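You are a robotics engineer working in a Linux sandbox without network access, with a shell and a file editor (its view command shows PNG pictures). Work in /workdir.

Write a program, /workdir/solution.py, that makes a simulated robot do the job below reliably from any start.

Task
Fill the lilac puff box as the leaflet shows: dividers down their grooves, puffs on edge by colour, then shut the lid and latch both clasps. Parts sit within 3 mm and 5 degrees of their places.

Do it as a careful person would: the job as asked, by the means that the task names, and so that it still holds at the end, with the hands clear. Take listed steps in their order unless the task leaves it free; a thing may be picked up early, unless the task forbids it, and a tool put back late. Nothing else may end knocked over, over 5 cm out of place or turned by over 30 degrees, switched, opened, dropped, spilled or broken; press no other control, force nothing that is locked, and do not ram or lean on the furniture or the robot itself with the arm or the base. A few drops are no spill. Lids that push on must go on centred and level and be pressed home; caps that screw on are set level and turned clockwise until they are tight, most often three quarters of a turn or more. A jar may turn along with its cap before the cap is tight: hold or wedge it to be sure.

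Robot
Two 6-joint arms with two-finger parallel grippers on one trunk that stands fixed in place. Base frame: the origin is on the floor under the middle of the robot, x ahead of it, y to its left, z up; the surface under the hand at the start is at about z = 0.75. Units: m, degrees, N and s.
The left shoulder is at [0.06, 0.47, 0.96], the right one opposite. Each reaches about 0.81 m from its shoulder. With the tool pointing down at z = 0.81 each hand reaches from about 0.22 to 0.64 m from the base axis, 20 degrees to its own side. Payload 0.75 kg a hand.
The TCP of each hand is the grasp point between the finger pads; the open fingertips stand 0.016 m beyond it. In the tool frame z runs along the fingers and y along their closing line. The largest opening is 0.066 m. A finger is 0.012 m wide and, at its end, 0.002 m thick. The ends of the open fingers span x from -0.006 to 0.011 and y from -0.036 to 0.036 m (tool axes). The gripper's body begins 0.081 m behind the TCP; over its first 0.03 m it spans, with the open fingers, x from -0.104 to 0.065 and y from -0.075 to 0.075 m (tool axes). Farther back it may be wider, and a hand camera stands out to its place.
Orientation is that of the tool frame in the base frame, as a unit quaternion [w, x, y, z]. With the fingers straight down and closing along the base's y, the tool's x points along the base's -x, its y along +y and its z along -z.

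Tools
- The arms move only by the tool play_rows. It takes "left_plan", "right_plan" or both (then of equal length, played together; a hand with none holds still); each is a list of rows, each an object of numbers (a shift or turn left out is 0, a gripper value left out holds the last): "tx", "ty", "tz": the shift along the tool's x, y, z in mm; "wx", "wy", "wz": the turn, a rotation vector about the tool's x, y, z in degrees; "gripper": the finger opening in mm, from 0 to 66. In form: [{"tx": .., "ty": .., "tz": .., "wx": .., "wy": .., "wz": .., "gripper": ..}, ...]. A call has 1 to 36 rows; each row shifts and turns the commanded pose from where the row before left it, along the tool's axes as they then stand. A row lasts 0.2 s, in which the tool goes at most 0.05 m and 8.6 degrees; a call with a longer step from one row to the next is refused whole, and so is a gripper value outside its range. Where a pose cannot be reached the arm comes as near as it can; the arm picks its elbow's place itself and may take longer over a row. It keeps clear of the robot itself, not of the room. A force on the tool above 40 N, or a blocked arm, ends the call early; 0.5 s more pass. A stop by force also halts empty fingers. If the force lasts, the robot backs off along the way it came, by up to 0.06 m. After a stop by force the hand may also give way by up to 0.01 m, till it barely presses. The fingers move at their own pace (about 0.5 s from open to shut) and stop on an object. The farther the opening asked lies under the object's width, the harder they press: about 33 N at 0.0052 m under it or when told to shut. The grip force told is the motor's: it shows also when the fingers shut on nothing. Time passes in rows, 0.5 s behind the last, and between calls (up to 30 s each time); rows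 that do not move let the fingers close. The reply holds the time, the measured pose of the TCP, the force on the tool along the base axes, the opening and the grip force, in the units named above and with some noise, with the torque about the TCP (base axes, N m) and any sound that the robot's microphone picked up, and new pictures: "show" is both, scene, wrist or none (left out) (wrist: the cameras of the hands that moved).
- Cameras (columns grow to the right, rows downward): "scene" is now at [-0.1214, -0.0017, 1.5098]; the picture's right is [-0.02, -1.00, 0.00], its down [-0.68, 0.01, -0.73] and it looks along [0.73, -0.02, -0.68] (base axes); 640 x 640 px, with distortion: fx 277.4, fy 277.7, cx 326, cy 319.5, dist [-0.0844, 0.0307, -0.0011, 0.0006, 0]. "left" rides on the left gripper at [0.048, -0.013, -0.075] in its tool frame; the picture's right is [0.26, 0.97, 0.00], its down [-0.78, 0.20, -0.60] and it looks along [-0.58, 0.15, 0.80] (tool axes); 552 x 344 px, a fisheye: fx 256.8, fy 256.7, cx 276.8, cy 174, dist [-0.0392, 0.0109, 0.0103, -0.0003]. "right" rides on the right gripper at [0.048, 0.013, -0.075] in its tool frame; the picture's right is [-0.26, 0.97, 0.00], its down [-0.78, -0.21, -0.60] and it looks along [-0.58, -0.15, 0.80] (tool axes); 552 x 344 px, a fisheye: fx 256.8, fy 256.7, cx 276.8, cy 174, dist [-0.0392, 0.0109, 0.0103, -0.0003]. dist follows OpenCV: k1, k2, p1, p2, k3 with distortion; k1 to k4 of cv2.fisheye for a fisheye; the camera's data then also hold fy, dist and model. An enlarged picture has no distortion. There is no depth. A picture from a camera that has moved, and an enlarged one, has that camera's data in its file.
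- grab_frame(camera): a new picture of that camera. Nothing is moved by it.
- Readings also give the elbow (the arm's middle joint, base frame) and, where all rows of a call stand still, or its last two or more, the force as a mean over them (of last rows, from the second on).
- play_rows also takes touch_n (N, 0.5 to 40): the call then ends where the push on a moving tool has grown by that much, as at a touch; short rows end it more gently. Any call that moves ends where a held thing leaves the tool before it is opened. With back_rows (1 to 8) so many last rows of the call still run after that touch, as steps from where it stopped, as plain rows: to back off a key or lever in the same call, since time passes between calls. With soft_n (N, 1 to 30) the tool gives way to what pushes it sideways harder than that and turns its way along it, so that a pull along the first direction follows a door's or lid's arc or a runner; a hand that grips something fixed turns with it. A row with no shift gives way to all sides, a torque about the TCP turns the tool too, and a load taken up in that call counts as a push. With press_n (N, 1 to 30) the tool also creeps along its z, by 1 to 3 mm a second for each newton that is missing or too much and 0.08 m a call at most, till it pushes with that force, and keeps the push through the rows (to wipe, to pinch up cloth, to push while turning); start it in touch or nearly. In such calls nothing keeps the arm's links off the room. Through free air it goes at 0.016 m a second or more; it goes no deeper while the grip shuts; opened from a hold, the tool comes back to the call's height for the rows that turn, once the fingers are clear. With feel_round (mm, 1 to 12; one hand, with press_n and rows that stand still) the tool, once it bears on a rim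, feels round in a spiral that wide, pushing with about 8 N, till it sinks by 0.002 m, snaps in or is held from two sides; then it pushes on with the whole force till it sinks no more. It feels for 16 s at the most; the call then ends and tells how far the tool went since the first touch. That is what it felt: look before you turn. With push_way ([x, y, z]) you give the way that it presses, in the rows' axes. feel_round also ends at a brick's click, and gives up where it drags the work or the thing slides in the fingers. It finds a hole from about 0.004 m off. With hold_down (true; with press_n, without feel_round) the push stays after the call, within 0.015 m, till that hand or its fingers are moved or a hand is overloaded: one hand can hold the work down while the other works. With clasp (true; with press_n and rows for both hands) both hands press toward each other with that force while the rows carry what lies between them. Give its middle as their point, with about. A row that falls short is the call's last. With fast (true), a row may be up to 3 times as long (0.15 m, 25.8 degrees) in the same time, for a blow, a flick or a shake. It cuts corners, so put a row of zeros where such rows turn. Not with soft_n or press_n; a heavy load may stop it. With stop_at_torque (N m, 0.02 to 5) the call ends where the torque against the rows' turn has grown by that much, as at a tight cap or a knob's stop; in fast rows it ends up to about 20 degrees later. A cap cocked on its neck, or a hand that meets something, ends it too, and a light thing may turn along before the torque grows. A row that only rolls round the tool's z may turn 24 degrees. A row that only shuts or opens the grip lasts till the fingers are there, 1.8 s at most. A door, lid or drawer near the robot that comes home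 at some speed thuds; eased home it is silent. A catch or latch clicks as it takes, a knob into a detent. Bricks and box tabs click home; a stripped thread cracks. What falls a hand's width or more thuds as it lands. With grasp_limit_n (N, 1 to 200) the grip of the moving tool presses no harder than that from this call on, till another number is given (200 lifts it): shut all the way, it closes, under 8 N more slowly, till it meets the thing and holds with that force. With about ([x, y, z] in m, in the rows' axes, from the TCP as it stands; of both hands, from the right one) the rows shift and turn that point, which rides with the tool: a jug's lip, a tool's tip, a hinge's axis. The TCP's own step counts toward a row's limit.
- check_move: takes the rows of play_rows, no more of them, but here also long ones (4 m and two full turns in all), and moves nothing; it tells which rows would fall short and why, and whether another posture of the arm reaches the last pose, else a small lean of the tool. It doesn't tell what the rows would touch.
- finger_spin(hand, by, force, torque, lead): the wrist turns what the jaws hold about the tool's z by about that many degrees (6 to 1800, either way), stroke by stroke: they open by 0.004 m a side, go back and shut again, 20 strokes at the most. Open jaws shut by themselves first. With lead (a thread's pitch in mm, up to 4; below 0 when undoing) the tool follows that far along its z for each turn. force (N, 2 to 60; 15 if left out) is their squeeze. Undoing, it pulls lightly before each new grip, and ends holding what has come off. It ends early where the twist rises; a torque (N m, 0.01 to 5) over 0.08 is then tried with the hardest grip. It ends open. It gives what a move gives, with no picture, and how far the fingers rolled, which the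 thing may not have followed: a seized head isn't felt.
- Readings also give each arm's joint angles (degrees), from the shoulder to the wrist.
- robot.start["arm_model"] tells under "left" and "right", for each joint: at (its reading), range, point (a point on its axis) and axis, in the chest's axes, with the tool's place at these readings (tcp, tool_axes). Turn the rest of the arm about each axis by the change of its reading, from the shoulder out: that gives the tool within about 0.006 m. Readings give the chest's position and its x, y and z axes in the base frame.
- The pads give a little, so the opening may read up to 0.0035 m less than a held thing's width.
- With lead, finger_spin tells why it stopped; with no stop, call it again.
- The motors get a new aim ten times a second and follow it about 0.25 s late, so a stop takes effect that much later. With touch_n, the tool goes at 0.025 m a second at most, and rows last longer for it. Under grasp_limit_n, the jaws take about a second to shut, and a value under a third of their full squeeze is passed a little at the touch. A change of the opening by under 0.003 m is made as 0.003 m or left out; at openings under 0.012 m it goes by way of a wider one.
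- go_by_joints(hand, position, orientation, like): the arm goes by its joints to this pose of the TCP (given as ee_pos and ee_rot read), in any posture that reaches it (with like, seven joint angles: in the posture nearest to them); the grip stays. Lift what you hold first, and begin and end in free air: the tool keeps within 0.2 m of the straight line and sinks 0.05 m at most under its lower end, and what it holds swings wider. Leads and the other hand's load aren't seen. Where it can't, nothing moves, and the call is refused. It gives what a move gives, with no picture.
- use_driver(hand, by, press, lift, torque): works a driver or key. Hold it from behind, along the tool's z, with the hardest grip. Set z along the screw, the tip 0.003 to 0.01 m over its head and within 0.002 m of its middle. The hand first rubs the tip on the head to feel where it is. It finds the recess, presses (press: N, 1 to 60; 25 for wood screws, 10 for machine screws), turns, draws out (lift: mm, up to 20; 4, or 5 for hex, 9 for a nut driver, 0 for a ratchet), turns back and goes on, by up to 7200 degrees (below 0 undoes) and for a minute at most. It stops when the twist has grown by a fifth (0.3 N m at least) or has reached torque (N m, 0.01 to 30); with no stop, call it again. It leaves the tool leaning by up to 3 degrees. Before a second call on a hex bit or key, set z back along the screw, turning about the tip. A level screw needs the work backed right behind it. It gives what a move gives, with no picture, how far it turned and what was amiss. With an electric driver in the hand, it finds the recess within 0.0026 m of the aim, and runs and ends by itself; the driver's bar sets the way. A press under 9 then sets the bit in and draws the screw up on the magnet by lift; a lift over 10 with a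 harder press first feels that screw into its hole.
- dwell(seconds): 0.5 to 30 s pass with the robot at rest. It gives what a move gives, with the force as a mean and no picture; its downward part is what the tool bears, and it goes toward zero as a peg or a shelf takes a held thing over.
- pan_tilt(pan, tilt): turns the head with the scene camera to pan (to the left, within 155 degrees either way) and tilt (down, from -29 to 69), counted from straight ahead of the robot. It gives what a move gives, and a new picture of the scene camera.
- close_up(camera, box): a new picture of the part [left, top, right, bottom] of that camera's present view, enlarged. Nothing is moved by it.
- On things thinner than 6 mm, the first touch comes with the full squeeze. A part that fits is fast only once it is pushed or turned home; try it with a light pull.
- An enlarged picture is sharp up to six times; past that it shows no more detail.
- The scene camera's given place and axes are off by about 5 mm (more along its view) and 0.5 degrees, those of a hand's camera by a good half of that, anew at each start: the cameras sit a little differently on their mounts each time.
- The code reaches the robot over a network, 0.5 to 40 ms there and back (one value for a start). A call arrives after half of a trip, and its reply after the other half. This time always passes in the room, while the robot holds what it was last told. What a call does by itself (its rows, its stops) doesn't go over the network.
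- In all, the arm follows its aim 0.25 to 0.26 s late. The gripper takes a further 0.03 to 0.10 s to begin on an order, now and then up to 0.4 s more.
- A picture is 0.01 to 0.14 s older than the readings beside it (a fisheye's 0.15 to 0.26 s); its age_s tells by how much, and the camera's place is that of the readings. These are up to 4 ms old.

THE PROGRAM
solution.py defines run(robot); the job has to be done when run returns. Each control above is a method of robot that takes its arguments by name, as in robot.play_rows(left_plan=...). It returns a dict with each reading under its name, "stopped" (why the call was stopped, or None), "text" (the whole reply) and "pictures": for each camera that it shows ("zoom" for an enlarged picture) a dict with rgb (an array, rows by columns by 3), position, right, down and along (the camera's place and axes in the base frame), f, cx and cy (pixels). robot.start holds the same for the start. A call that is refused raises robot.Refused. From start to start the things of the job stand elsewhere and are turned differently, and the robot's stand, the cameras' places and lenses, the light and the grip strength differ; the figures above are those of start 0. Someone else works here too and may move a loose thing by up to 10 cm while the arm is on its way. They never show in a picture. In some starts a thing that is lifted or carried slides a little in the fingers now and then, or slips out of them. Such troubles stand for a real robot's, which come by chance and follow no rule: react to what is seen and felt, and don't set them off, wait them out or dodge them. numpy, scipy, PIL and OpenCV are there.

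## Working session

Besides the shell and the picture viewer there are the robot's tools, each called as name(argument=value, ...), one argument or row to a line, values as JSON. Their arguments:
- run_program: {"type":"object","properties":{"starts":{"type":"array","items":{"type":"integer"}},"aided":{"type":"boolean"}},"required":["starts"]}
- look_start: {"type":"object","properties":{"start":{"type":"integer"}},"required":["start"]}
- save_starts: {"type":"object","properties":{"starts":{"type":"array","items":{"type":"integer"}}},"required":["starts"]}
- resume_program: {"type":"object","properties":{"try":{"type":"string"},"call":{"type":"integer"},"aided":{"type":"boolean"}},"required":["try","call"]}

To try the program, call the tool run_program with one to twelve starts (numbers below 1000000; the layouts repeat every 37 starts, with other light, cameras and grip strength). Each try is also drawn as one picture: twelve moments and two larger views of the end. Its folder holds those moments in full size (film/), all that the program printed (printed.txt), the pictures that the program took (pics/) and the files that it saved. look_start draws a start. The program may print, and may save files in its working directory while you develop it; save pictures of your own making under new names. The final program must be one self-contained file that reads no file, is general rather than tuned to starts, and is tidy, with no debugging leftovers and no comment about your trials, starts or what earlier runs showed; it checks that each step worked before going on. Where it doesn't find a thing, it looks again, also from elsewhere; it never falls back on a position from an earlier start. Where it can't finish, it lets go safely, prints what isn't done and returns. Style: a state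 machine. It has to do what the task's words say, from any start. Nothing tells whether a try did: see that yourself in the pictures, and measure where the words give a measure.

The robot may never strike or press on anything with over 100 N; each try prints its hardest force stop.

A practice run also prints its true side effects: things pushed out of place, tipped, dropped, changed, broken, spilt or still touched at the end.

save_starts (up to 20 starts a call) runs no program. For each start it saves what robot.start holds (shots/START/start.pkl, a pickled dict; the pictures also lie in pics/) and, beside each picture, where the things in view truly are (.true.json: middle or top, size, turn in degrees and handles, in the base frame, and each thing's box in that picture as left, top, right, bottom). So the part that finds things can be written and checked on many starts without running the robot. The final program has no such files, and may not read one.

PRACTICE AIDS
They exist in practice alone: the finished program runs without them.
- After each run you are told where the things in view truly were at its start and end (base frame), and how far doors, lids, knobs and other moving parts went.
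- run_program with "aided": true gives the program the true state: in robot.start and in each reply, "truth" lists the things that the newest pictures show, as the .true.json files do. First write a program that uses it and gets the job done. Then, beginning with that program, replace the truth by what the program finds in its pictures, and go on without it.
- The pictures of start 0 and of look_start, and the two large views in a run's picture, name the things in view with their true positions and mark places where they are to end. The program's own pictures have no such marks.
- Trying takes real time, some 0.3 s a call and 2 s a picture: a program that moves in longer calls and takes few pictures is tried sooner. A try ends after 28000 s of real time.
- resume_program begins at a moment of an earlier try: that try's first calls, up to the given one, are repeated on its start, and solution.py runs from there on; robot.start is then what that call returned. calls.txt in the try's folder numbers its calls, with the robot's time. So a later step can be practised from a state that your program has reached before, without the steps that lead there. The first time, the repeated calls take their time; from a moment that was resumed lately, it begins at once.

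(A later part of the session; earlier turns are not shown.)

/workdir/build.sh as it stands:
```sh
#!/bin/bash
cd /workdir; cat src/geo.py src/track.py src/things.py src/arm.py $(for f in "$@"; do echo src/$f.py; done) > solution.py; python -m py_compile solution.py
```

```bash
cd /workdir && cat src/geo.py src/track.py
```

```text
from collections import Counter
from contextlib import suppress
from functools import cached_property
from itertools import product

import cv2
import numpy as np
from scipy.optimize import linear_sum_assignment
from scipy.spatial.transform import Rotation as Rot

# ---------------------------------------------------------------- rigid motions

def rot(axis, degrees):
    i, j = {'x': (1, 2), 'y': (2, 0), 'z': (0, 1)}[axis]
    R = np.eye(3)
    R[i, i] = R[j, j] = np.cos(np.radians(degrees))
    R[j, i] = np.sin(np.radians(degrees))
    R[i, j] = -R[j, i]
    return R


def pose(R=np.eye(3), p=(0, 0, 0)):
    T = np.eye(4)
    T[:3, :3] = R
    T[:3, 3] = p
    return T


def shift(x=0.0, y=0.0, z=0.0):
    return pose(p=(x, y, z))


def turn(axis, degrees):
    return pose(rot(axis, degrees))


def inv(T):
    return pose(T[:3, :3].T, -T[:3, :3].T @ T[:3, 3])


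def apply(T, points):
    return np.asarray(points, float) @ T[:3, :3].T + T[:3, 3]


def from_vec(v):
    """Pose from three shifts (m) and a rotation vector (rad)."""
    return pose(Rot.from_rotvec(v[3:6]).as_matrix(), v[:3])


def to_vec(T):
    return np.r_[T[:3, 3], Rot.from_matrix(T[:3, :3]).as_rotvec()]


def yaw_of(T):
    return float(np.degrees(np.arctan2(-T[0, 1], T[1, 1])))


def flat_pose(x, y, z, yaw):
    return pose(rot('z', yaw), (x, y, z))


def unit(v):
    v = np.asarray(v, float)
    return v / np.linalg.norm(v, axis=-1, keepdims=True)


def apart(A, B):
    """The level distance between two frames."""
    return float(np.linalg.norm((A - B)[:2, 3]))


def gap_to_block(points, half):
    """Signed distances of points from a block round the origin."""
    d = np.abs(points) - half
    return np.linalg.norm(np.maximum(d, 0), axis=-1) + np.minimum(d.max(-1), 0)


DOWN = pose(np.diag([-1.0, 1.0, -1.0]))

# ---------------------------------------------------------------- arm kinematics

SIDE = {'left': 1.0, 'right': -1.0}
UPPER_ARM = (0.05955, 0.3)
FOREARM = 0.3
HAND = 0.1998
JOINT_LOW = np.radians([-175, -104, 2, -175, -105, -175])
JOINT_HIGH = np.radians([175, 70, 178, 175, 126, 175])
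EASY_LOW = np.radians([-171, -100, 6, -110, 18, -171])
EASY_HIGH = np.radians([171, 66, 174, 110, 122, 171])
TIP = shift(0.0038, 0, 0.0164)
HAND_OUTLINE = np.array([(x, s * y, z) for x, y in ((0.025, 0.06), (-0.03, 0.06), (0.07, 0.02), (-0.104, 0.02))
                         for s in (-1, 1) for z in (-0.081, -0.111)])
FINGERS = np.array([(x, s * y, TIP[2, 3] - h) for h in 0.06 * np.linspace(0, 1, 8) ** 1.5
                    for x in np.linspace(-0.0012 - 0.354 * h, 0.0088 + 0.189 * h, 3)
                    for y in (0.097 * h + 1e-5, 0.459 * h + 0.0016) for s in (-1, 1)])


def hand_points(poses, openings):
    """Points on the fingers and on the body of a hand, for many poses and openings at once."""
    fingers = FINGERS + np.sign(FINGERS) * (0, 0.5, 0) * np.reshape(openings, (-1, 1, 1))
    points = np.concatenate([fingers, np.tile(HAND_OUTLINE, (len(fingers), 1, 1))], 1)
    return points @ poses[:, :3, :3].transpose(0, 2, 1) + poses[:, None, :3, 3]


def shoulder(name):
    return np.array([0.06, 0.47 * SIDE[name], 0.96])


def forward(name, q):
    c, s = np.cos(q), np.sin(q)
    rz = lambda i: np.array([[c[i], -s[i], 0], [s[i], c[i], 0], [0, 0, 1]])
    ry = lambda i: np.array([[c[i], 0, s[i]], [0, 1, 0], [-s[i], 0, c[i]]])
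    upper = rz(0) @ ry(1)
    fore = upper @ ry(2)
    tool = fore @ rz(3) @ ry(4) @ rz(5)
    p = shoulder(name) + upper @ [UPPER_ARM[0], 0, UPPER_ARM[1]] + FOREARM * fore[:, 2] + HAND * tool[:, 2]
    return pose(tool, p)


def wrist_reach(name, T):
    return float(np.linalg.norm(T[:3, 3] - HAND * T[:3, 2] - shoulder(name)))


def inverse(name, T):
    """Joint angles (elbow up, wrist bent down) for a tool pose, whatever their limits."""
    w = T[:3, 3] - HAND * T[:3, 2] - shoulder(name)
    upper, bend = np.hypot(*UPPER_ARM), np.arctan2(*UPPER_ARM)
    c = np.clip((w @ w - upper ** 2 - FOREARM ** 2) / (2 * upper * FOREARM), -1, 1)
    elbow = np.arccos(c)
    q = np.zeros(6)
    q[0] = np.arctan2(w[1], w[0])
    q[1] = np.arctan2(np.hypot(w[0], w[1]), w[2]) - np.arctan2(FOREARM * np.sin(elbow), upper + FOREARM * c) - bend
    q[2] = elbow + bend
    M = (rot('z', np.degrees(q[0])) @ rot('y', np.degrees(q[1] + q[2]))).T @ T[:3, :3]
    q[3] = np.arctan2(M[1, 2], M[0, 2])
    q[4] = np.arccos(np.clip(M[2, 2], -1, 1))
    q[5] = np.arctan2(M[2, 1], -M[2, 0])
    return q


def strain_of(name, T):
    """How far a tool pose lies beyond an arm's easy reach, or too near the robot's own body."""
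    q, hand = inverse(name, T), apply(T, HAND_OUTLINE)
    trunk = np.minimum(0.16 - hand[:, 0], 0.93 - hand[:, 2])
    turret = np.minimum(0.1 - np.linalg.norm(hand[:, :2] - shoulder(name)[:2], axis=1), 1.0 - hand[:, 2])
    joints = np.maximum(EASY_LOW - q, q - EASY_HIGH)
    return max(0.0, wrist_reach(name, T) - 0.588, trunk.max(), turret.max(), 0.1 * joints.max())


def hand_at(T, tilt=0.0):
    """The tool pose with the fingertips at a frame's origin, closing along its y, the wrist leaning toward its -x."""
    return T @ turn('y', -tilt) @ DOWN @ inv(TIP)

# ---------------------------------------------------------------- pictures

class View:
    """A picture with its camera model; T is the camera's pose as the robot reads it, box the box's pose in it."""

    def __init__(self, picture, cast=None):
        self.cast, self.likenesses, self.box = cast, {}, None
        self.rgb = picture['rgb']
        self.h, self.w = self.rgb.shape[:2]
        axes = np.column_stack([picture[k] for k in ('right', 'down', 'along')])
        u, _, vt = np.linalg.svd(axes)
        self.T = pose(u @ vt, picture['position'])
        self.f = np.array([picture['f'], picture.get('fy', picture['f'])], float)
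        self.c = np.array([picture['cx'], picture['cy']], float)
        self.model = picture.get('model')
        self.dist = np.array(picture.get('dist', ()), float)

    def distort(self, xy):
        r2 = np.sum(xy * xy, -1, keepdims=True)
        k = self.dist
        if self.model == 'fisheye':
            r = np.sqrt(r2) + 1e-12
            t = np.arctan(r)
            return xy / r * t * (1 + t * t * (k[0] + t * t * (k[1] + t * t * (k[2] + t * t * k[3]))))
        if self.model and len(k):
            x, y = xy[..., :1], xy[..., 1:]
            skew = np.concatenate([2 * k[2] * x * y + k[3] * (r2 + 2 * x * x),
                                   k[2] * (r2 + 2 * y * y) + 2 * k[3] * x * y], -1)
            return xy * (1 + r2 * (k[0] + r2 * (k[1] + r2 * k[4]))) + skew
        return xy

    def pixels(self, points):
        """Pixels of points that are given in the camera's own frame."""
        points = np.asarray(points, float)
        return self.distort(points[..., :2] / np.maximum(points[..., 2:], 1e-3)) * self.f + self.c

    def project(self, points):
        return self.pixels(apply(inv(self.T), points))

    def rays(self, uv):
        """Directions of pixels in the camera's own frame."""
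        want = (np.asarray(uv, float) - self.c) / self.f
        xy = want.copy()
        if self.model:
            for _ in range(30):
                gain = 1 + np.sum(xy * xy, -1, keepdims=True) if self.model == 'fisheye' else 1
                xy = xy + (want - self.distort(xy)) * np.sqrt(gain)
        return np.concatenate([xy, np.ones_like(xy[..., :1])], -1)

    def on_plane(self, uv, z):
        d = self.rays(uv) @ self.T[:3, :3].T
        return self.T[:3, 3] + d * (z - self.T[2, 3]) / d[..., 2:]

    @cached_property
    def smooth(self):
        return cv2.GaussianBlur(self.rgb.astype(np.float32), (0, 0), 0.7)

    @cached_property
    def white(self):
        """The colour of the pale table top."""
        rgb = self.smooth[::4, ::4].reshape(-1, 3) + 1
        cast = np.median(rgb[rgb.sum(1) >= np.percentile(rgb.sum(1), 70)], 0) if self.cast is None else self.cast
        top = (rgb / cast).max(1)
        pale = (rgb / cast).min(1) > 0.8 * top
        pale |= pale.sum() < 100
        table = rgb[pale & (top >= np.percentile(top[pale], 60))]
        if self.cast is not None:
            return cast * np.median(table[:, 1]) / cast[1]
        blue = table[:, 2] / table[:, 1]
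        return np.median(table[blue <= np.percentile(blue, 60)], 0)

    @cached_property
    def grey(self):
        """Brightness, with the table at 1."""
        return (self.smooth / self.white).max(2)

    @cached_property
    def hidden(self):
        """Where the black robot covers the picture."""
        rgb = self.smooth / self.white
        dark = (self.grey < 0.42) & (self.grey - rgb.min(2) < 0.2 * self.grey + 0.03)
        dark = cv2.morphologyEx(dark.astype(np.uint8), cv2.MORPH_OPEN, np.ones((5, 5), np.uint8))
        return cv2.dilate(dark, np.ones((5, 5), np.uint8)) > 0

    @cached_property
    def logs(self):
        return np.log(self.smooth / self.white + 0.025).astype(np.float32)

    @cached_property
    def darkness(self):
        return -self.logs.max(2)

    @cached_property
    def hue(self):
        """Logarithms of red and of blue over green, zero on the table."""
        return self.logs[..., [0, 2]] - self.logs[..., 1:2]

    @cached_property
    def tint(self):
        return np.where(self.hidden[..., None], np.float32('nan'), self.hue)

    @cached_property
    def shade(self):
        shade = np.log(self.grey + 0.025).astype(np.float32)
        shade[self.hidden] = np.nan
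        return shade

    @cached_property
    def lilac(self):
        return np.ascontiguousarray(self.tint[..., 1])

    @cached_property
    def plastic(self):
        """The lilac tint, unknown on things of a strong colour."""
        strong = (np.linalg.norm(self.hue - np.float32([0.04, 0.1]), axis=2) > 0.27).astype(np.uint8)
        strong = cv2.dilate(cv2.morphologyEx(strong, cv2.MORPH_OPEN, np.ones((3, 3), np.uint8)), np.ones((5, 5), np.uint8))
        return np.where(strong > 0, np.float32('nan'), self.lilac)

    @cached_property
    def wood(self):
        return self.tint[..., 0] - self.tint[..., 1]

# ---------------------------------------------------------------- fitting line models to pictures

RANDOM = np.random.default_rng(0)


def sample(image, uv, border=np.nan):
    uv = np.asarray(uv, np.float32)
    flat = uv.reshape(uv.shape[0], -1, 2)
    out = cv2.remap(image, flat[..., 0], flat[..., 1], cv2.INTER_LINEAR,
                    borderMode=cv2.BORDER_CONSTANT, borderValue=(border,) * 4)
    return out.reshape(uv.shape[:-1] + image.shape[2:])


def line_points(a, b, spacing):
    """Points along a straight piece, each with the piece's direction."""
    a, b = np.asarray(a, float), np.asarray(b, float)
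    n = max(1, int(round(np.linalg.norm(b - a) / spacing)))
    s = (np.arange(n)[:, None] + 0.5) / n
    return np.hstack([a + s * (b - a), np.tile(unit(b - a), (n, 1))])


def profiles(view, image, points, tangents, reach, step=0.5, along=2.0):
    """Picture values across model lines (camera frame): pixels, normals, offsets, values."""
    uv = view.pixels(points)
    t = unit(view.pixels(points + 1e-4 * tangents) - uv + 1e-9)
    n = np.column_stack([-t[:, 1], t[:, 0]])
    offsets = np.arange(-reach, reach + step / 2, step)
    grid = uv[:, None] + offsets[None, :, None] * n[:, None]
    values = np.mean([sample(image, grid + s * along * t[:, None]) for s in (-1, -0.5, 0, 0.5, 1)], 0)
    return uv, n, offsets, values


def window_mean(values, offsets, low, high):
    """Means of each profile over [offset + low, offset + high]; low and high are per profile."""
    step = offsets[1] - offsets[0]
    bad = np.isnan(values)
    stack = np.dstack([np.cumsum(np.where(bad, 0, values), 1), np.cumsum(bad, 1)]).astype(np.float32)
    rows = np.arange(len(values))[:, None] + np.zeros(len(offsets))

    def at(d):
        return sample(stack, np.dstack([np.arange(len(offsets)) - 0.5 + d[:, None] / step, rows]))

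    total = at(high) - at(low)
    return np.where(total[..., 1] < 0.01, total[..., 0] * step / (high - low)[:, None], np.nan)


def find_ridges(view, image, T, lines, width, reach, faint):
    """How well a bright line shows at each distance from the model's lines."""
    points, tangents = apply(T, lines[:, :3]), lines[:, 3:6] @ T[:3, :3].T
    w = np.clip(width * view.f[0] / np.maximum(points[:, 2], 0.02), 1.5, 30)
    side = np.maximum(w / 2, 1.5)
    uv, n, offsets, values = profiles(view, image, points, tangents, np.ceil(reach + w.max() + 3))
    middle = window_mean(values, offsets, -w / 2, w / 2)
    before = window_mean(values, offsets, -w / 2 - side, -w / 2)
    after = window_mean(values, offsets, w / 2, w / 2 + side)
    score = np.sqrt(np.clip(middle - before, 0, None) * np.clip(middle - after, 0, None))
    return evidence(lines, uv, n, score[:, np.abs(offsets) <= reach] / faint)


def find_steps(view, image, T, lines, reach, faint):
    """How much the value rises toward the side that columns 6 to 8 name; of colours, how much they differ."""
    points, tangents = apply(T, lines[:, :3]), lines[:, 3:6] @ T[:3, :3].T
    uv, n, offsets, values = profiles(view, image, points, tangents, np.ceil(reach + 5))
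    w = np.full(len(points), 2.0)
    rises = [window_mean(v, offsets, 0 * w, w) - window_mean(v, offsets, -w, 0 * w)
             for v in np.atleast_3d(values).transpose(2, 0, 1)]
    if image.ndim == 3:
        score = np.linalg.norm(rises, axis=0)
    else:
        inward = view.pixels(points + 1e-4 * lines[:, 6:9] @ T[:3, :3].T) - uv
        score = rises[0] * np.sign(np.sum(inward * n, 1))[:, None]
    return evidence(lines, uv, n, score[:, np.abs(offsets) <= reach] / faint)


def evidence(lines, uv, n, score):
    """A row for each model point in view: the point, its pixel, its normal, then scores by half pixels."""
    rows = np.column_stack([lines[:, :3], uv, n, np.clip(np.nan_to_num(score), 0, None)])
    return rows[np.isfinite(score[:, score.shape[1] // 2])]


def best_peaks(rows):
    """A row for each model point: the point, the pixel of its best peak, the normal, a weight."""
    score = rows[:, 7:]
    offsets = (np.arange(score.shape[1]) - score.shape[1] // 2) / 2
    inner = score[:, 1:-1]
    peak = (inner >= score[:, :-2]) & (inner > score[:, 2:])
    k = np.argmax(peak * inner * (1 - 0.3 * (offsets[1:-1] / offsets[-1]) ** 2), 1) + 1
    i = np.arange(len(score))
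    a, b, c = score[i, k - 1], score[i, k], score[i, k + 1]
    found = peak[i, k - 1] & (b > 1)
    place = found * (offsets[k] + 0.25 * (a - c) / np.minimum(a - 2 * b + c, -1e-9))
    return np.column_stack([rows[:, :3], rows[:, 3:5] + place[:, None] * rows[:, 5:7], rows[:, 5:7],
                            found * np.clip(b / 4, 0, 1)])


def misses(view, T, found):
    return np.sum((view.pixels(apply(T, found[:, :3])) - found[:, 3:5]) * found[:, 5:7], 1)


def slopes(function, x):
    value = function(x)
    return value, np.stack([(function(x + 1e-6 * e) - value) / 1e-6 for e in np.eye(len(x))], -1)


def draw_steps(J, sigma, spread, count):
    """Random steps, the first of them zero, that move a model's pixels by about spread."""
    cover = np.linalg.inv(J.T @ J * (3 / len(J) / spread ** 2) + np.diag(1 / sigma ** 2))
    steps = RANDOM.normal(size=(count, len(sigma))) @ np.linalg.cholesky(cover).T
    steps[0] = 0
    return steps


class Fit:
    """Fits numbers x, known to within sigma, so that a model at place(x) meets its edges in a view."""

    def __init__(self, view, edges, place, sigma, reach, start=None):
        self.view, self.edges, self.place, self.sigma = view, edges, place, sigma
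        self.x = np.zeros(len(sigma)) if start is None else start
        while reach > 4:
            self.scan(reach)
            reach = np.ceil(reach / 2.5)
        for reach in (4, 3, 2.5):
            self.refine(reach)
        self.T = place(self.x)
        self.met = (np.abs(misses(view, self.T, self.found)) < 1.0) & (self.found[:, 7] > 0)
        self.count = int(self.met.sum())
        self.share = self.count / max(len(self.found), 1)

    def scan(self, reach):
        """Draws ever closer rounds of trials that gather the most edge strength."""
        rows = self.edges(self.view, self.place(self.x), reach)
        if len(rows) < 6:
            return
        J = slopes(lambda x: misses(self.view, self.place(x), rows), self.x)[1]
        strength = np.clip(rows[:, 7:] / 4, 0, 1).astype(np.float32)
        middle, step = strength.shape[1] // 2, np.zeros(len(self.x))
        for spread in reach * np.array([0.5, 0.5, 0.3, 0.2, 0.1, 0.05]):
            scores = cv2.GaussianBlur(strength, (0, 0), 0.5 + spread / 3, sigmaY=1e-3)
            scores[:, [0, -1]] = 0
            trials = step + draw_steps(J, self.sigma, spread, 1500)
            at = np.clip(np.rint(2 * trials @ J.T).astype(int) + middle, 0, 2 * middle)
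            gathered = scores[np.arange(len(J)), at].sum(1)
            step = trials[np.argmax(gathered - 0.3 * np.sum(((self.x + trials) / self.sigma) ** 2, 1))]
        self.x = self.x + step

    def refine(self, reach):
        self.found = found = best_peaks(self.edges(self.view, self.place(self.x), reach))
        prior = 1 / (2 * self.sigma) ** 2
        for _ in range(3):
            r, J = slopes(lambda x: misses(self.view, self.place(x), found), self.x)
            w = found[:, 7] / (1 + (r / (reach / 2.5)) ** 2) ** 2
            self.cover = np.linalg.inv(J.T @ (J * w[:, None]) + np.diag(prior))
            self.x = self.x - self.cover @ (J.T @ (w * r) + prior * self.x)

    def doubt(self, function):
        """The largest standard error of a point that depends on the fitted numbers."""
        J = slopes(function, self.x)[1]
        return float(np.sqrt(np.linalg.eigvalsh(J @ self.cover @ J.T).max()))


def form(part, x):
    """A part as a grip has shaped it, after a small move by six numbers and a change of its thickness by a seventh."""
    return from_vec(x) @ np.diag([part.narrow, part.squash + x[6], 1, 1])


def search(view, thing, place, sigma, count):
    """Draws trials of numbers x for the best cover of a thing's colour patch: x and a score up to 1."""
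    colouring = np.nan_to_num(thing.colouring(view) - 0.5).astype(np.float32)
    x = np.zeros(len(sigma))
    for spread in (60, 30, 15, 8, 4):
        points, signs = thing.patch(np.linalg.inv(place(x))[:3, 3])
        uv, J = slopes(lambda x: view.pixels(apply(place(x), points)), x)
        near = np.all(np.abs(uv - [view.w / 2, view.h / 2]) < 0.6 * view.w, 1) & (apply(place(x), points)[:, 2] > 0.03)
        if near.sum() < 10:
            return x, 0.0
        steps = draw_steps(J[near].reshape(-1, len(x)), sigma, spread, count)
        blurred = cv2.GaussianBlur(colouring, (0, 0), 1 + spread / 15)
        scores = sample(blurred, uv[near] + np.tensordot(steps, J[near], (1, 2)), 0.0) @ signs[near]
        x = x + steps[np.argmax(scores - 0.001 * np.sum(((x + steps) / sigma) ** 2, 1))]
    return x, scores.max()


def roam(view, seen, thing, guesses, sigma):
    """Shifts and turns guessed poses onto a thing's colour patch, and keeps the best few at each height."""
    def moved(guess, x):
        return pose(p=x[:3]) @ guess @ from_vec(np.r_[0, 0, 0, x[3:]])

    levels = {}
    for guess in guesses:
        x, score = search(view, thing, lambda x: seen @ moved(guess, x) @ form(thing, np.zeros(7)), sigma, 1000)
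        levels.setdefault(round(guess[2, 3] / 0.02), []).append((score, moved(guess, x)))
    return [T for trials in levels.values() for _, T in sorted(trials, key=lambda trial: -trial[0])[:6]]
```

```bash
cd /workdir && ./build.sh job log && cat src/log.py
```

```text
# ======== dev logging layer
import pickle,traceback
np.set_printoptions(precision=2,suppress=True,linewidth=200)
LOG=[];LAST={}
def fmt(T): v=to_vec(T);return '%s %s'%((v[:3]*1000).round(1),np.degrees(v[3:]).round(1))
_print=print
def print(*a):
    LAST['lines']=LAST.get('lines',0)+1
    if LAST['lines']==20000: raise SystemError('too many lines')
    s=' '.join(map(str,a));open('out.txt','a').write(s+'\n')
    if s.startswith(('Trouble','Giving','Not done','Done','EXC','ROOM','DROP')): _print(s)
log=print
_fi=Fit.__init__
def _fit(self,*a,**k): _fi(self,*a,**k);LAST['fit']=self;LAST.get('fits',[]).append(self)
Fit.__init__=_fit
def _entry(a,v):
    if not hasattr(v,'no'):
        v.no=len(LOG);v.im=np.clip(v.rgb[:,:,::-1]*(190/v.white.max()),0,255).astype(np.uint8).copy()
        LOG.append(dict(arm=a.name,state=LAST.get('state'),jpg=cv2.imencode('.jpg',v.rgb,[1,97,cv2.IMWRITE_JPEG_SAMPLING_FACTOR,cv2.IMWRITE_JPEG_SAMPLING_FACTOR_444])[1],cast=v.cast,f=v.f,c=v.c,tool=a.tool,mount=a.mount,q=a.q,base=a.base,offset=a.offset,width=a.width,part=a.part and a.part.name,held0=a.held,poses={t.name:t.pose for t in LAST['things']},dividers=set(LAST['things'][0].dividers),lid=LAST['things'][0].lid))
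    return LOG[v.no]
def _mark(v,col):
    f=LAST['fit']
    for p,k in zip(v.pixels(apply(f.T,f.found[:,:3])),f.met):
        if abs(p).max()<3000: cv2.circle(v.im,(int(p[0]*16),int(p[1]*16)),14,col if k else (0,0,255),-1,cv2.LINE_AA,4)
    cv2.imwrite('d%03d.jpg'%v.no,v.im)
_loc=Arm.locate
def _locate(a,th,v,**k):
    e=_entry(a,v);ok=_loc(a,th,v,**k);f=LAST['fit'];e.update(T=f.T,thing=th.name,pose=th.pose,tool1=a.tool,ok=ok);_mark(v,(0,160,0))
    print('  %d'%v.no,a.name[0],th.name,'ok' if ok else 'NO',k or '','s %.2f n %d'%(f.share,f.count),'moved',(f.x[6:]*[1000,1000,57]).round(1),'tip',fmt(inv(th.pose)@a.tool@TIP@DOWN));return ok
Arm.locate=_locate
_ins=Arm.inspect
def _inspect(a,v):
    e=_entry(a,v);h=a.held;_ins(a,v);ok=a.trust==1;f=LAST['fit'];e['held']=a.held;_mark(v,(255,100,0))
    print('  %d    held'%v.no,'ok' if ok else 'NO %.2f'%a.trust,'s %.2f n %d'%(f.share,f.count),'by',fmt(inv(h)@a.held),'at',fmt(inv(LAST['things'][0].pose)@a.tool@a.held));return ok
Arm.inspect=_inspect
_sp=Arm.spot
def _spot(a,part,guesses,v,*r,**k):
    e=_entry(a,v);LAST['fits']=[];T=_sp(a,part,guesses,v,*r,**k);fits=LAST.pop('fits')
    if not fits: print('  %d    spot'%v.no,'no guess');cv2.imwrite('d%03d.jpg'%v.no,v.im);return T
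    f=LAST['fit']=max(fits,key=lambda f:f.share*(f.count>=15));e.setdefault('spots',[]).append((part.name,guesses[0],T));_mark(v,(255,0,255))
    print('  %d    spot'%v.no,part.name,'s %.2f n %d'%(f.share,f.count),T is not None and fmt(inv(guesses[0])@T));return T
Arm.spot=_spot
def _snap(job):
    d={k:v for k,v in job.__dict__.items() if k not in('robot','arms','left','right','arm','scene','first_scene')}
    d['armstate']={a.name:{k:v for k,v in a.__dict__.items() if k not in('robot','reply','lens')} for a in job.arms};d['armname']=getattr(job,'arm',job.left).name
    return d
def _plain(o):
    if isinstance(o,np.ndarray): return ('nd',o.round(6).tolist())
    if isinstance(o,(np.floating,np.integer,np.bool_)): return o.item()
    if isinstance(o,Counter): return ('counter',dict(o))
    if isinstance(o,dict): return {k:_plain(v) for k,v in o.items()}
    if isinstance(o,list): return [_plain(v) for v in o]
    if isinstance(o,(Box,Rack,Tray,Puff,Divider,Strayed)): return ('obj',type(o).__name__,{k:_plain(v) for k,v in o.__dict__.items() if k not in('rim','lid_rim','ribs')})
    return o
def _unplain(o):
    if isinstance(o,tuple) and o and o[0]=='nd': return np.array(o[1])
    if isinstance(o,tuple) and o and o[0]=='counter': return Counter(o[1])
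    if isinstance(o,tuple) and o and o[0]=='obj':
        c=globals()[o[1]];x=c() if c in(Box,Rack,Tray) else c.__new__(c);x.__dict__.update(_unplain(o[2]));return x
    if isinstance(o,dict): return {k:_unplain(v) for k,v in o.items()}
    if isinstance(o,list): return [_unplain(v) for v in o]
    return o
class _Count:
    def __init__(s,r,n): s.r=r;s.n=n;s.Refused=r.Refused;s.start=r.start;s.clock=0
    def __getattr__(s,k):
        f=getattr(s.r,k)
        def g(**kw):
            s.n+=1;r=f(**kw);s.clock=r.get('clock',s.clock)
            if r.get('truth'): LAST['truth']=r['truth']
            if r.get('heard'): print('  heard',r['heard'])
            if r.get('stopped'): print('  stopped',r['stopped'])
            return r
        return g
def _wrap(name):
    f=getattr(Job,name)
    def g(job):
        LAST['state']=name;r=job.robot;LAST['n']=LAST.get('n',0)+1
        if LAST['n']>700: raise SystemError('too many states')
        if name!='choose': print('STATE',name,'call',r.n,'t %.0f'%r.clock,'goal',job.goal)
        if name in('shut_lid','latch','finish'): trace(r,name)
        open('states.txt','a').write(repr((r.n,name,_plain(_snap(job))))+'\n')
        return f(job)
    setattr(Job,name,g)
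for _n in 'regroup make_room check_divider check_puffs begin survey choose finish fetch_divider seat_divider fetch_puff hand_over seat_puff drop_puff lift_misplaced shut_lid latch find_stray scan_table pick_stray lay_aside'.split():
    if hasattr(Job,_n): _wrap(_n)
_fot=find_on_table
def find_on_table(v,t,o):
    T=_fot(v,t,o);cv2.imwrite('s%03d.jpg'%len(LOG),np.clip(v.rgb[:,:,::-1]*(190/v.white.max()),0,255).astype(np.uint8));print('  survey',t.name,T is not None and fmt(T));return T
def _score(robot):
    t=robot.grab_frame(camera='scene')['truth'];t=t['things'] if isinstance(t,dict) else t
    d=np.array([x['centre'] for x in t if x['name']=='divider']);b=[x for x in t if 'box' in x['name']][0]
    B=flat_pose(*b['centre'][:2],0.781,b['yaw']+90)@shift(0.0021)
    if len(d)==5 and abs(apply(inv(B),d)[:,0]).max()<0.003:
        e=apply(inv(B),d);e=e[np.argsort(-e[:,1])];print('TRUE mean of dividers',e.mean(0)*1000);B=B@flat_pose(e[:,0].mean()/3,e[:,1].mean()/2,0,-np.degrees(np.polyfit(e[:,1],e[:,0],1)[0]))
    o=[]
    for x in t:
        p=apply(inv(B),x['centre'])
        if x['name']=='divider': k=np.argmin(abs(p[1]-np.array(GROOVES)));e=p-[0,GROOVES[k],0];n='D%d'%k
        elif 'cushion' in x['name']: k=min((i for i in range(12) if PLACES[i][0] in x['name']),key=lambda i:abs(p[1]-PLACES[i][1]));e=p-[0,PLACES[k][1],0];n='P%d'%k
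        else: continue
        o.append((np.linalg.norm(e)*1000,n,e*1000,(x['yaw']-yaw_of(B)+45)%90-45,x['tilt']))
    for r in sorted(o,key=lambda r:(r[1][0],int(r[1][1:]))): print('TRUE',r[1],r[2].round(1),'%.0f'%r[3],r[4])
    print('Done score: n %d worst'%len(o),' '.join('%s %.1f'%(r[1],r[0]) for r in sorted(o,key=lambda r:-r[0])[:3]),'yaw %.0f'%max(abs(r[3]) for r in o))
def trace(robot,tag=''):
    if 'truth' not in LAST and 'truth' not in robot.start: return
    t=robot.grab_frame(camera='scene')['truth'];t=t['things'] if isinstance(t,dict) else t
    d=np.array([x['centre'] for x in t if x['name']=='divider']);b=[x for x in t if 'box' in x['name']]
    if not b: return print('TRACE',tag,'box hidden')
    b=b[0];B=flat_pose(*b['centre'][:2],0.781,b['yaw']+90)@shift(0.0021)
    P=np.array([x['centre'] for x in t if 'cushion' in x['name']]);o=''
    e=apply(inv(B),d) if len(d) else []
    if len(e)>2 and abs(e[:,0]).max()<0.005:
        B=B@flat_pose(0,0,0,-np.degrees(np.polyfit(e[:,1],e[:,0],1)[0]));P=apply(inv(B),P);P=P[np.argsort(-P[:,1])]
        o='div %.1f puffs %s mean %.1f'%(1000*e[:,0].mean(),' '.join('%.0f'%x for x in 1000*P[:,0]),1000*P[:,0].mean())
    print('TRACE',tag,'box',(np.array(b['centre'])*1000).round(),'%.1f'%yaw_of(B),'tilt',b['tilt'],o)
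def tips(arm,tag=''):
    T=inv(LAST['things'][0].pose)@arm.tool;w=arm.width/2
    t=apply(T,[(0.0038,w,0.0164),(0.0038,-w,0.0164)]);t=t[np.argsort(t[:,0])]
    print('   ',tag,'near',(t[0]*1000).round(1),'far',(t[1]*1000).round(1),'al %.1f'%np.degrees(np.arctan2(t[1,2]-t[0,2],t[1,0]-t[0,0])),'w %.1f'%(arm.width*1000),arm.reply[arm.name+'_gripper_force'],'F',(LAST['things'][0].pose[:3,:3].T@arm.force).round(1))
_send=Arm.send
def _sendlog(a,rows,**k):
    try: _send(a,rows,**k)
    finally:
        if LAST.get('state')=='latch' and (a.tool@TIP)[2,3]<TABLE+0.09: tips(a,str(rows[0].get('gripper','P' if 'press_n' in k else ''))[:4])
        if LAST.get('state')=='latch' and (a.tool@TIP)[2,3]<TABLE+0.075:
            open('press.txt','a').write(repr((a.name,rows,{x:(list(map(float,y)) if x=='push_way' else y) for x,y in k.items()},a.q.tolist(),a.force.tolist(),a.reply[a.name+'_ft_torque']))+'\n')
            if globals().get('TRACE'): trace(a.robot)
Arm.send=_sendlog
def run(robot):
    R=globals().get('RESUME');robot=_Count(robot,R[0] if R else 0)
    if R: robot.start=dict(robot.dwell(seconds=0.5),pictures={n:robot.grab_frame(camera=n)['pictures'][n] for n in SIDE})
    job=Job(robot)
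    if R:
        d=_unplain(R[2])
        for a in job.arms:
            q,w=a.q,a.width;a.__dict__.update(d['armstate'][a.name]);a.q,a.width=q,w
            if a.cast is not None: a.cast=np.float32(a.cast)
        job.arm=getattr(job,d.pop('armname'));d.pop('armstate');job.__dict__.update(d);job.begin=getattr(job,R[1])
    LAST['things']=(job.box,job.rack,job.tray)
    try:
        if 'probe' in globals(): probe(job)
        else: job.run()
    except Exception: print('EXC',traceback.format_exc())
    finally:
        if 'truth' in robot.start or 'truth' in LAST: _score(robot)
        print('END t %.0f'%robot.clock,'box',job.box.pose is not None and fmt(job.box.pose));pickle.dump(LOG,open('log.pkl','wb'))
```

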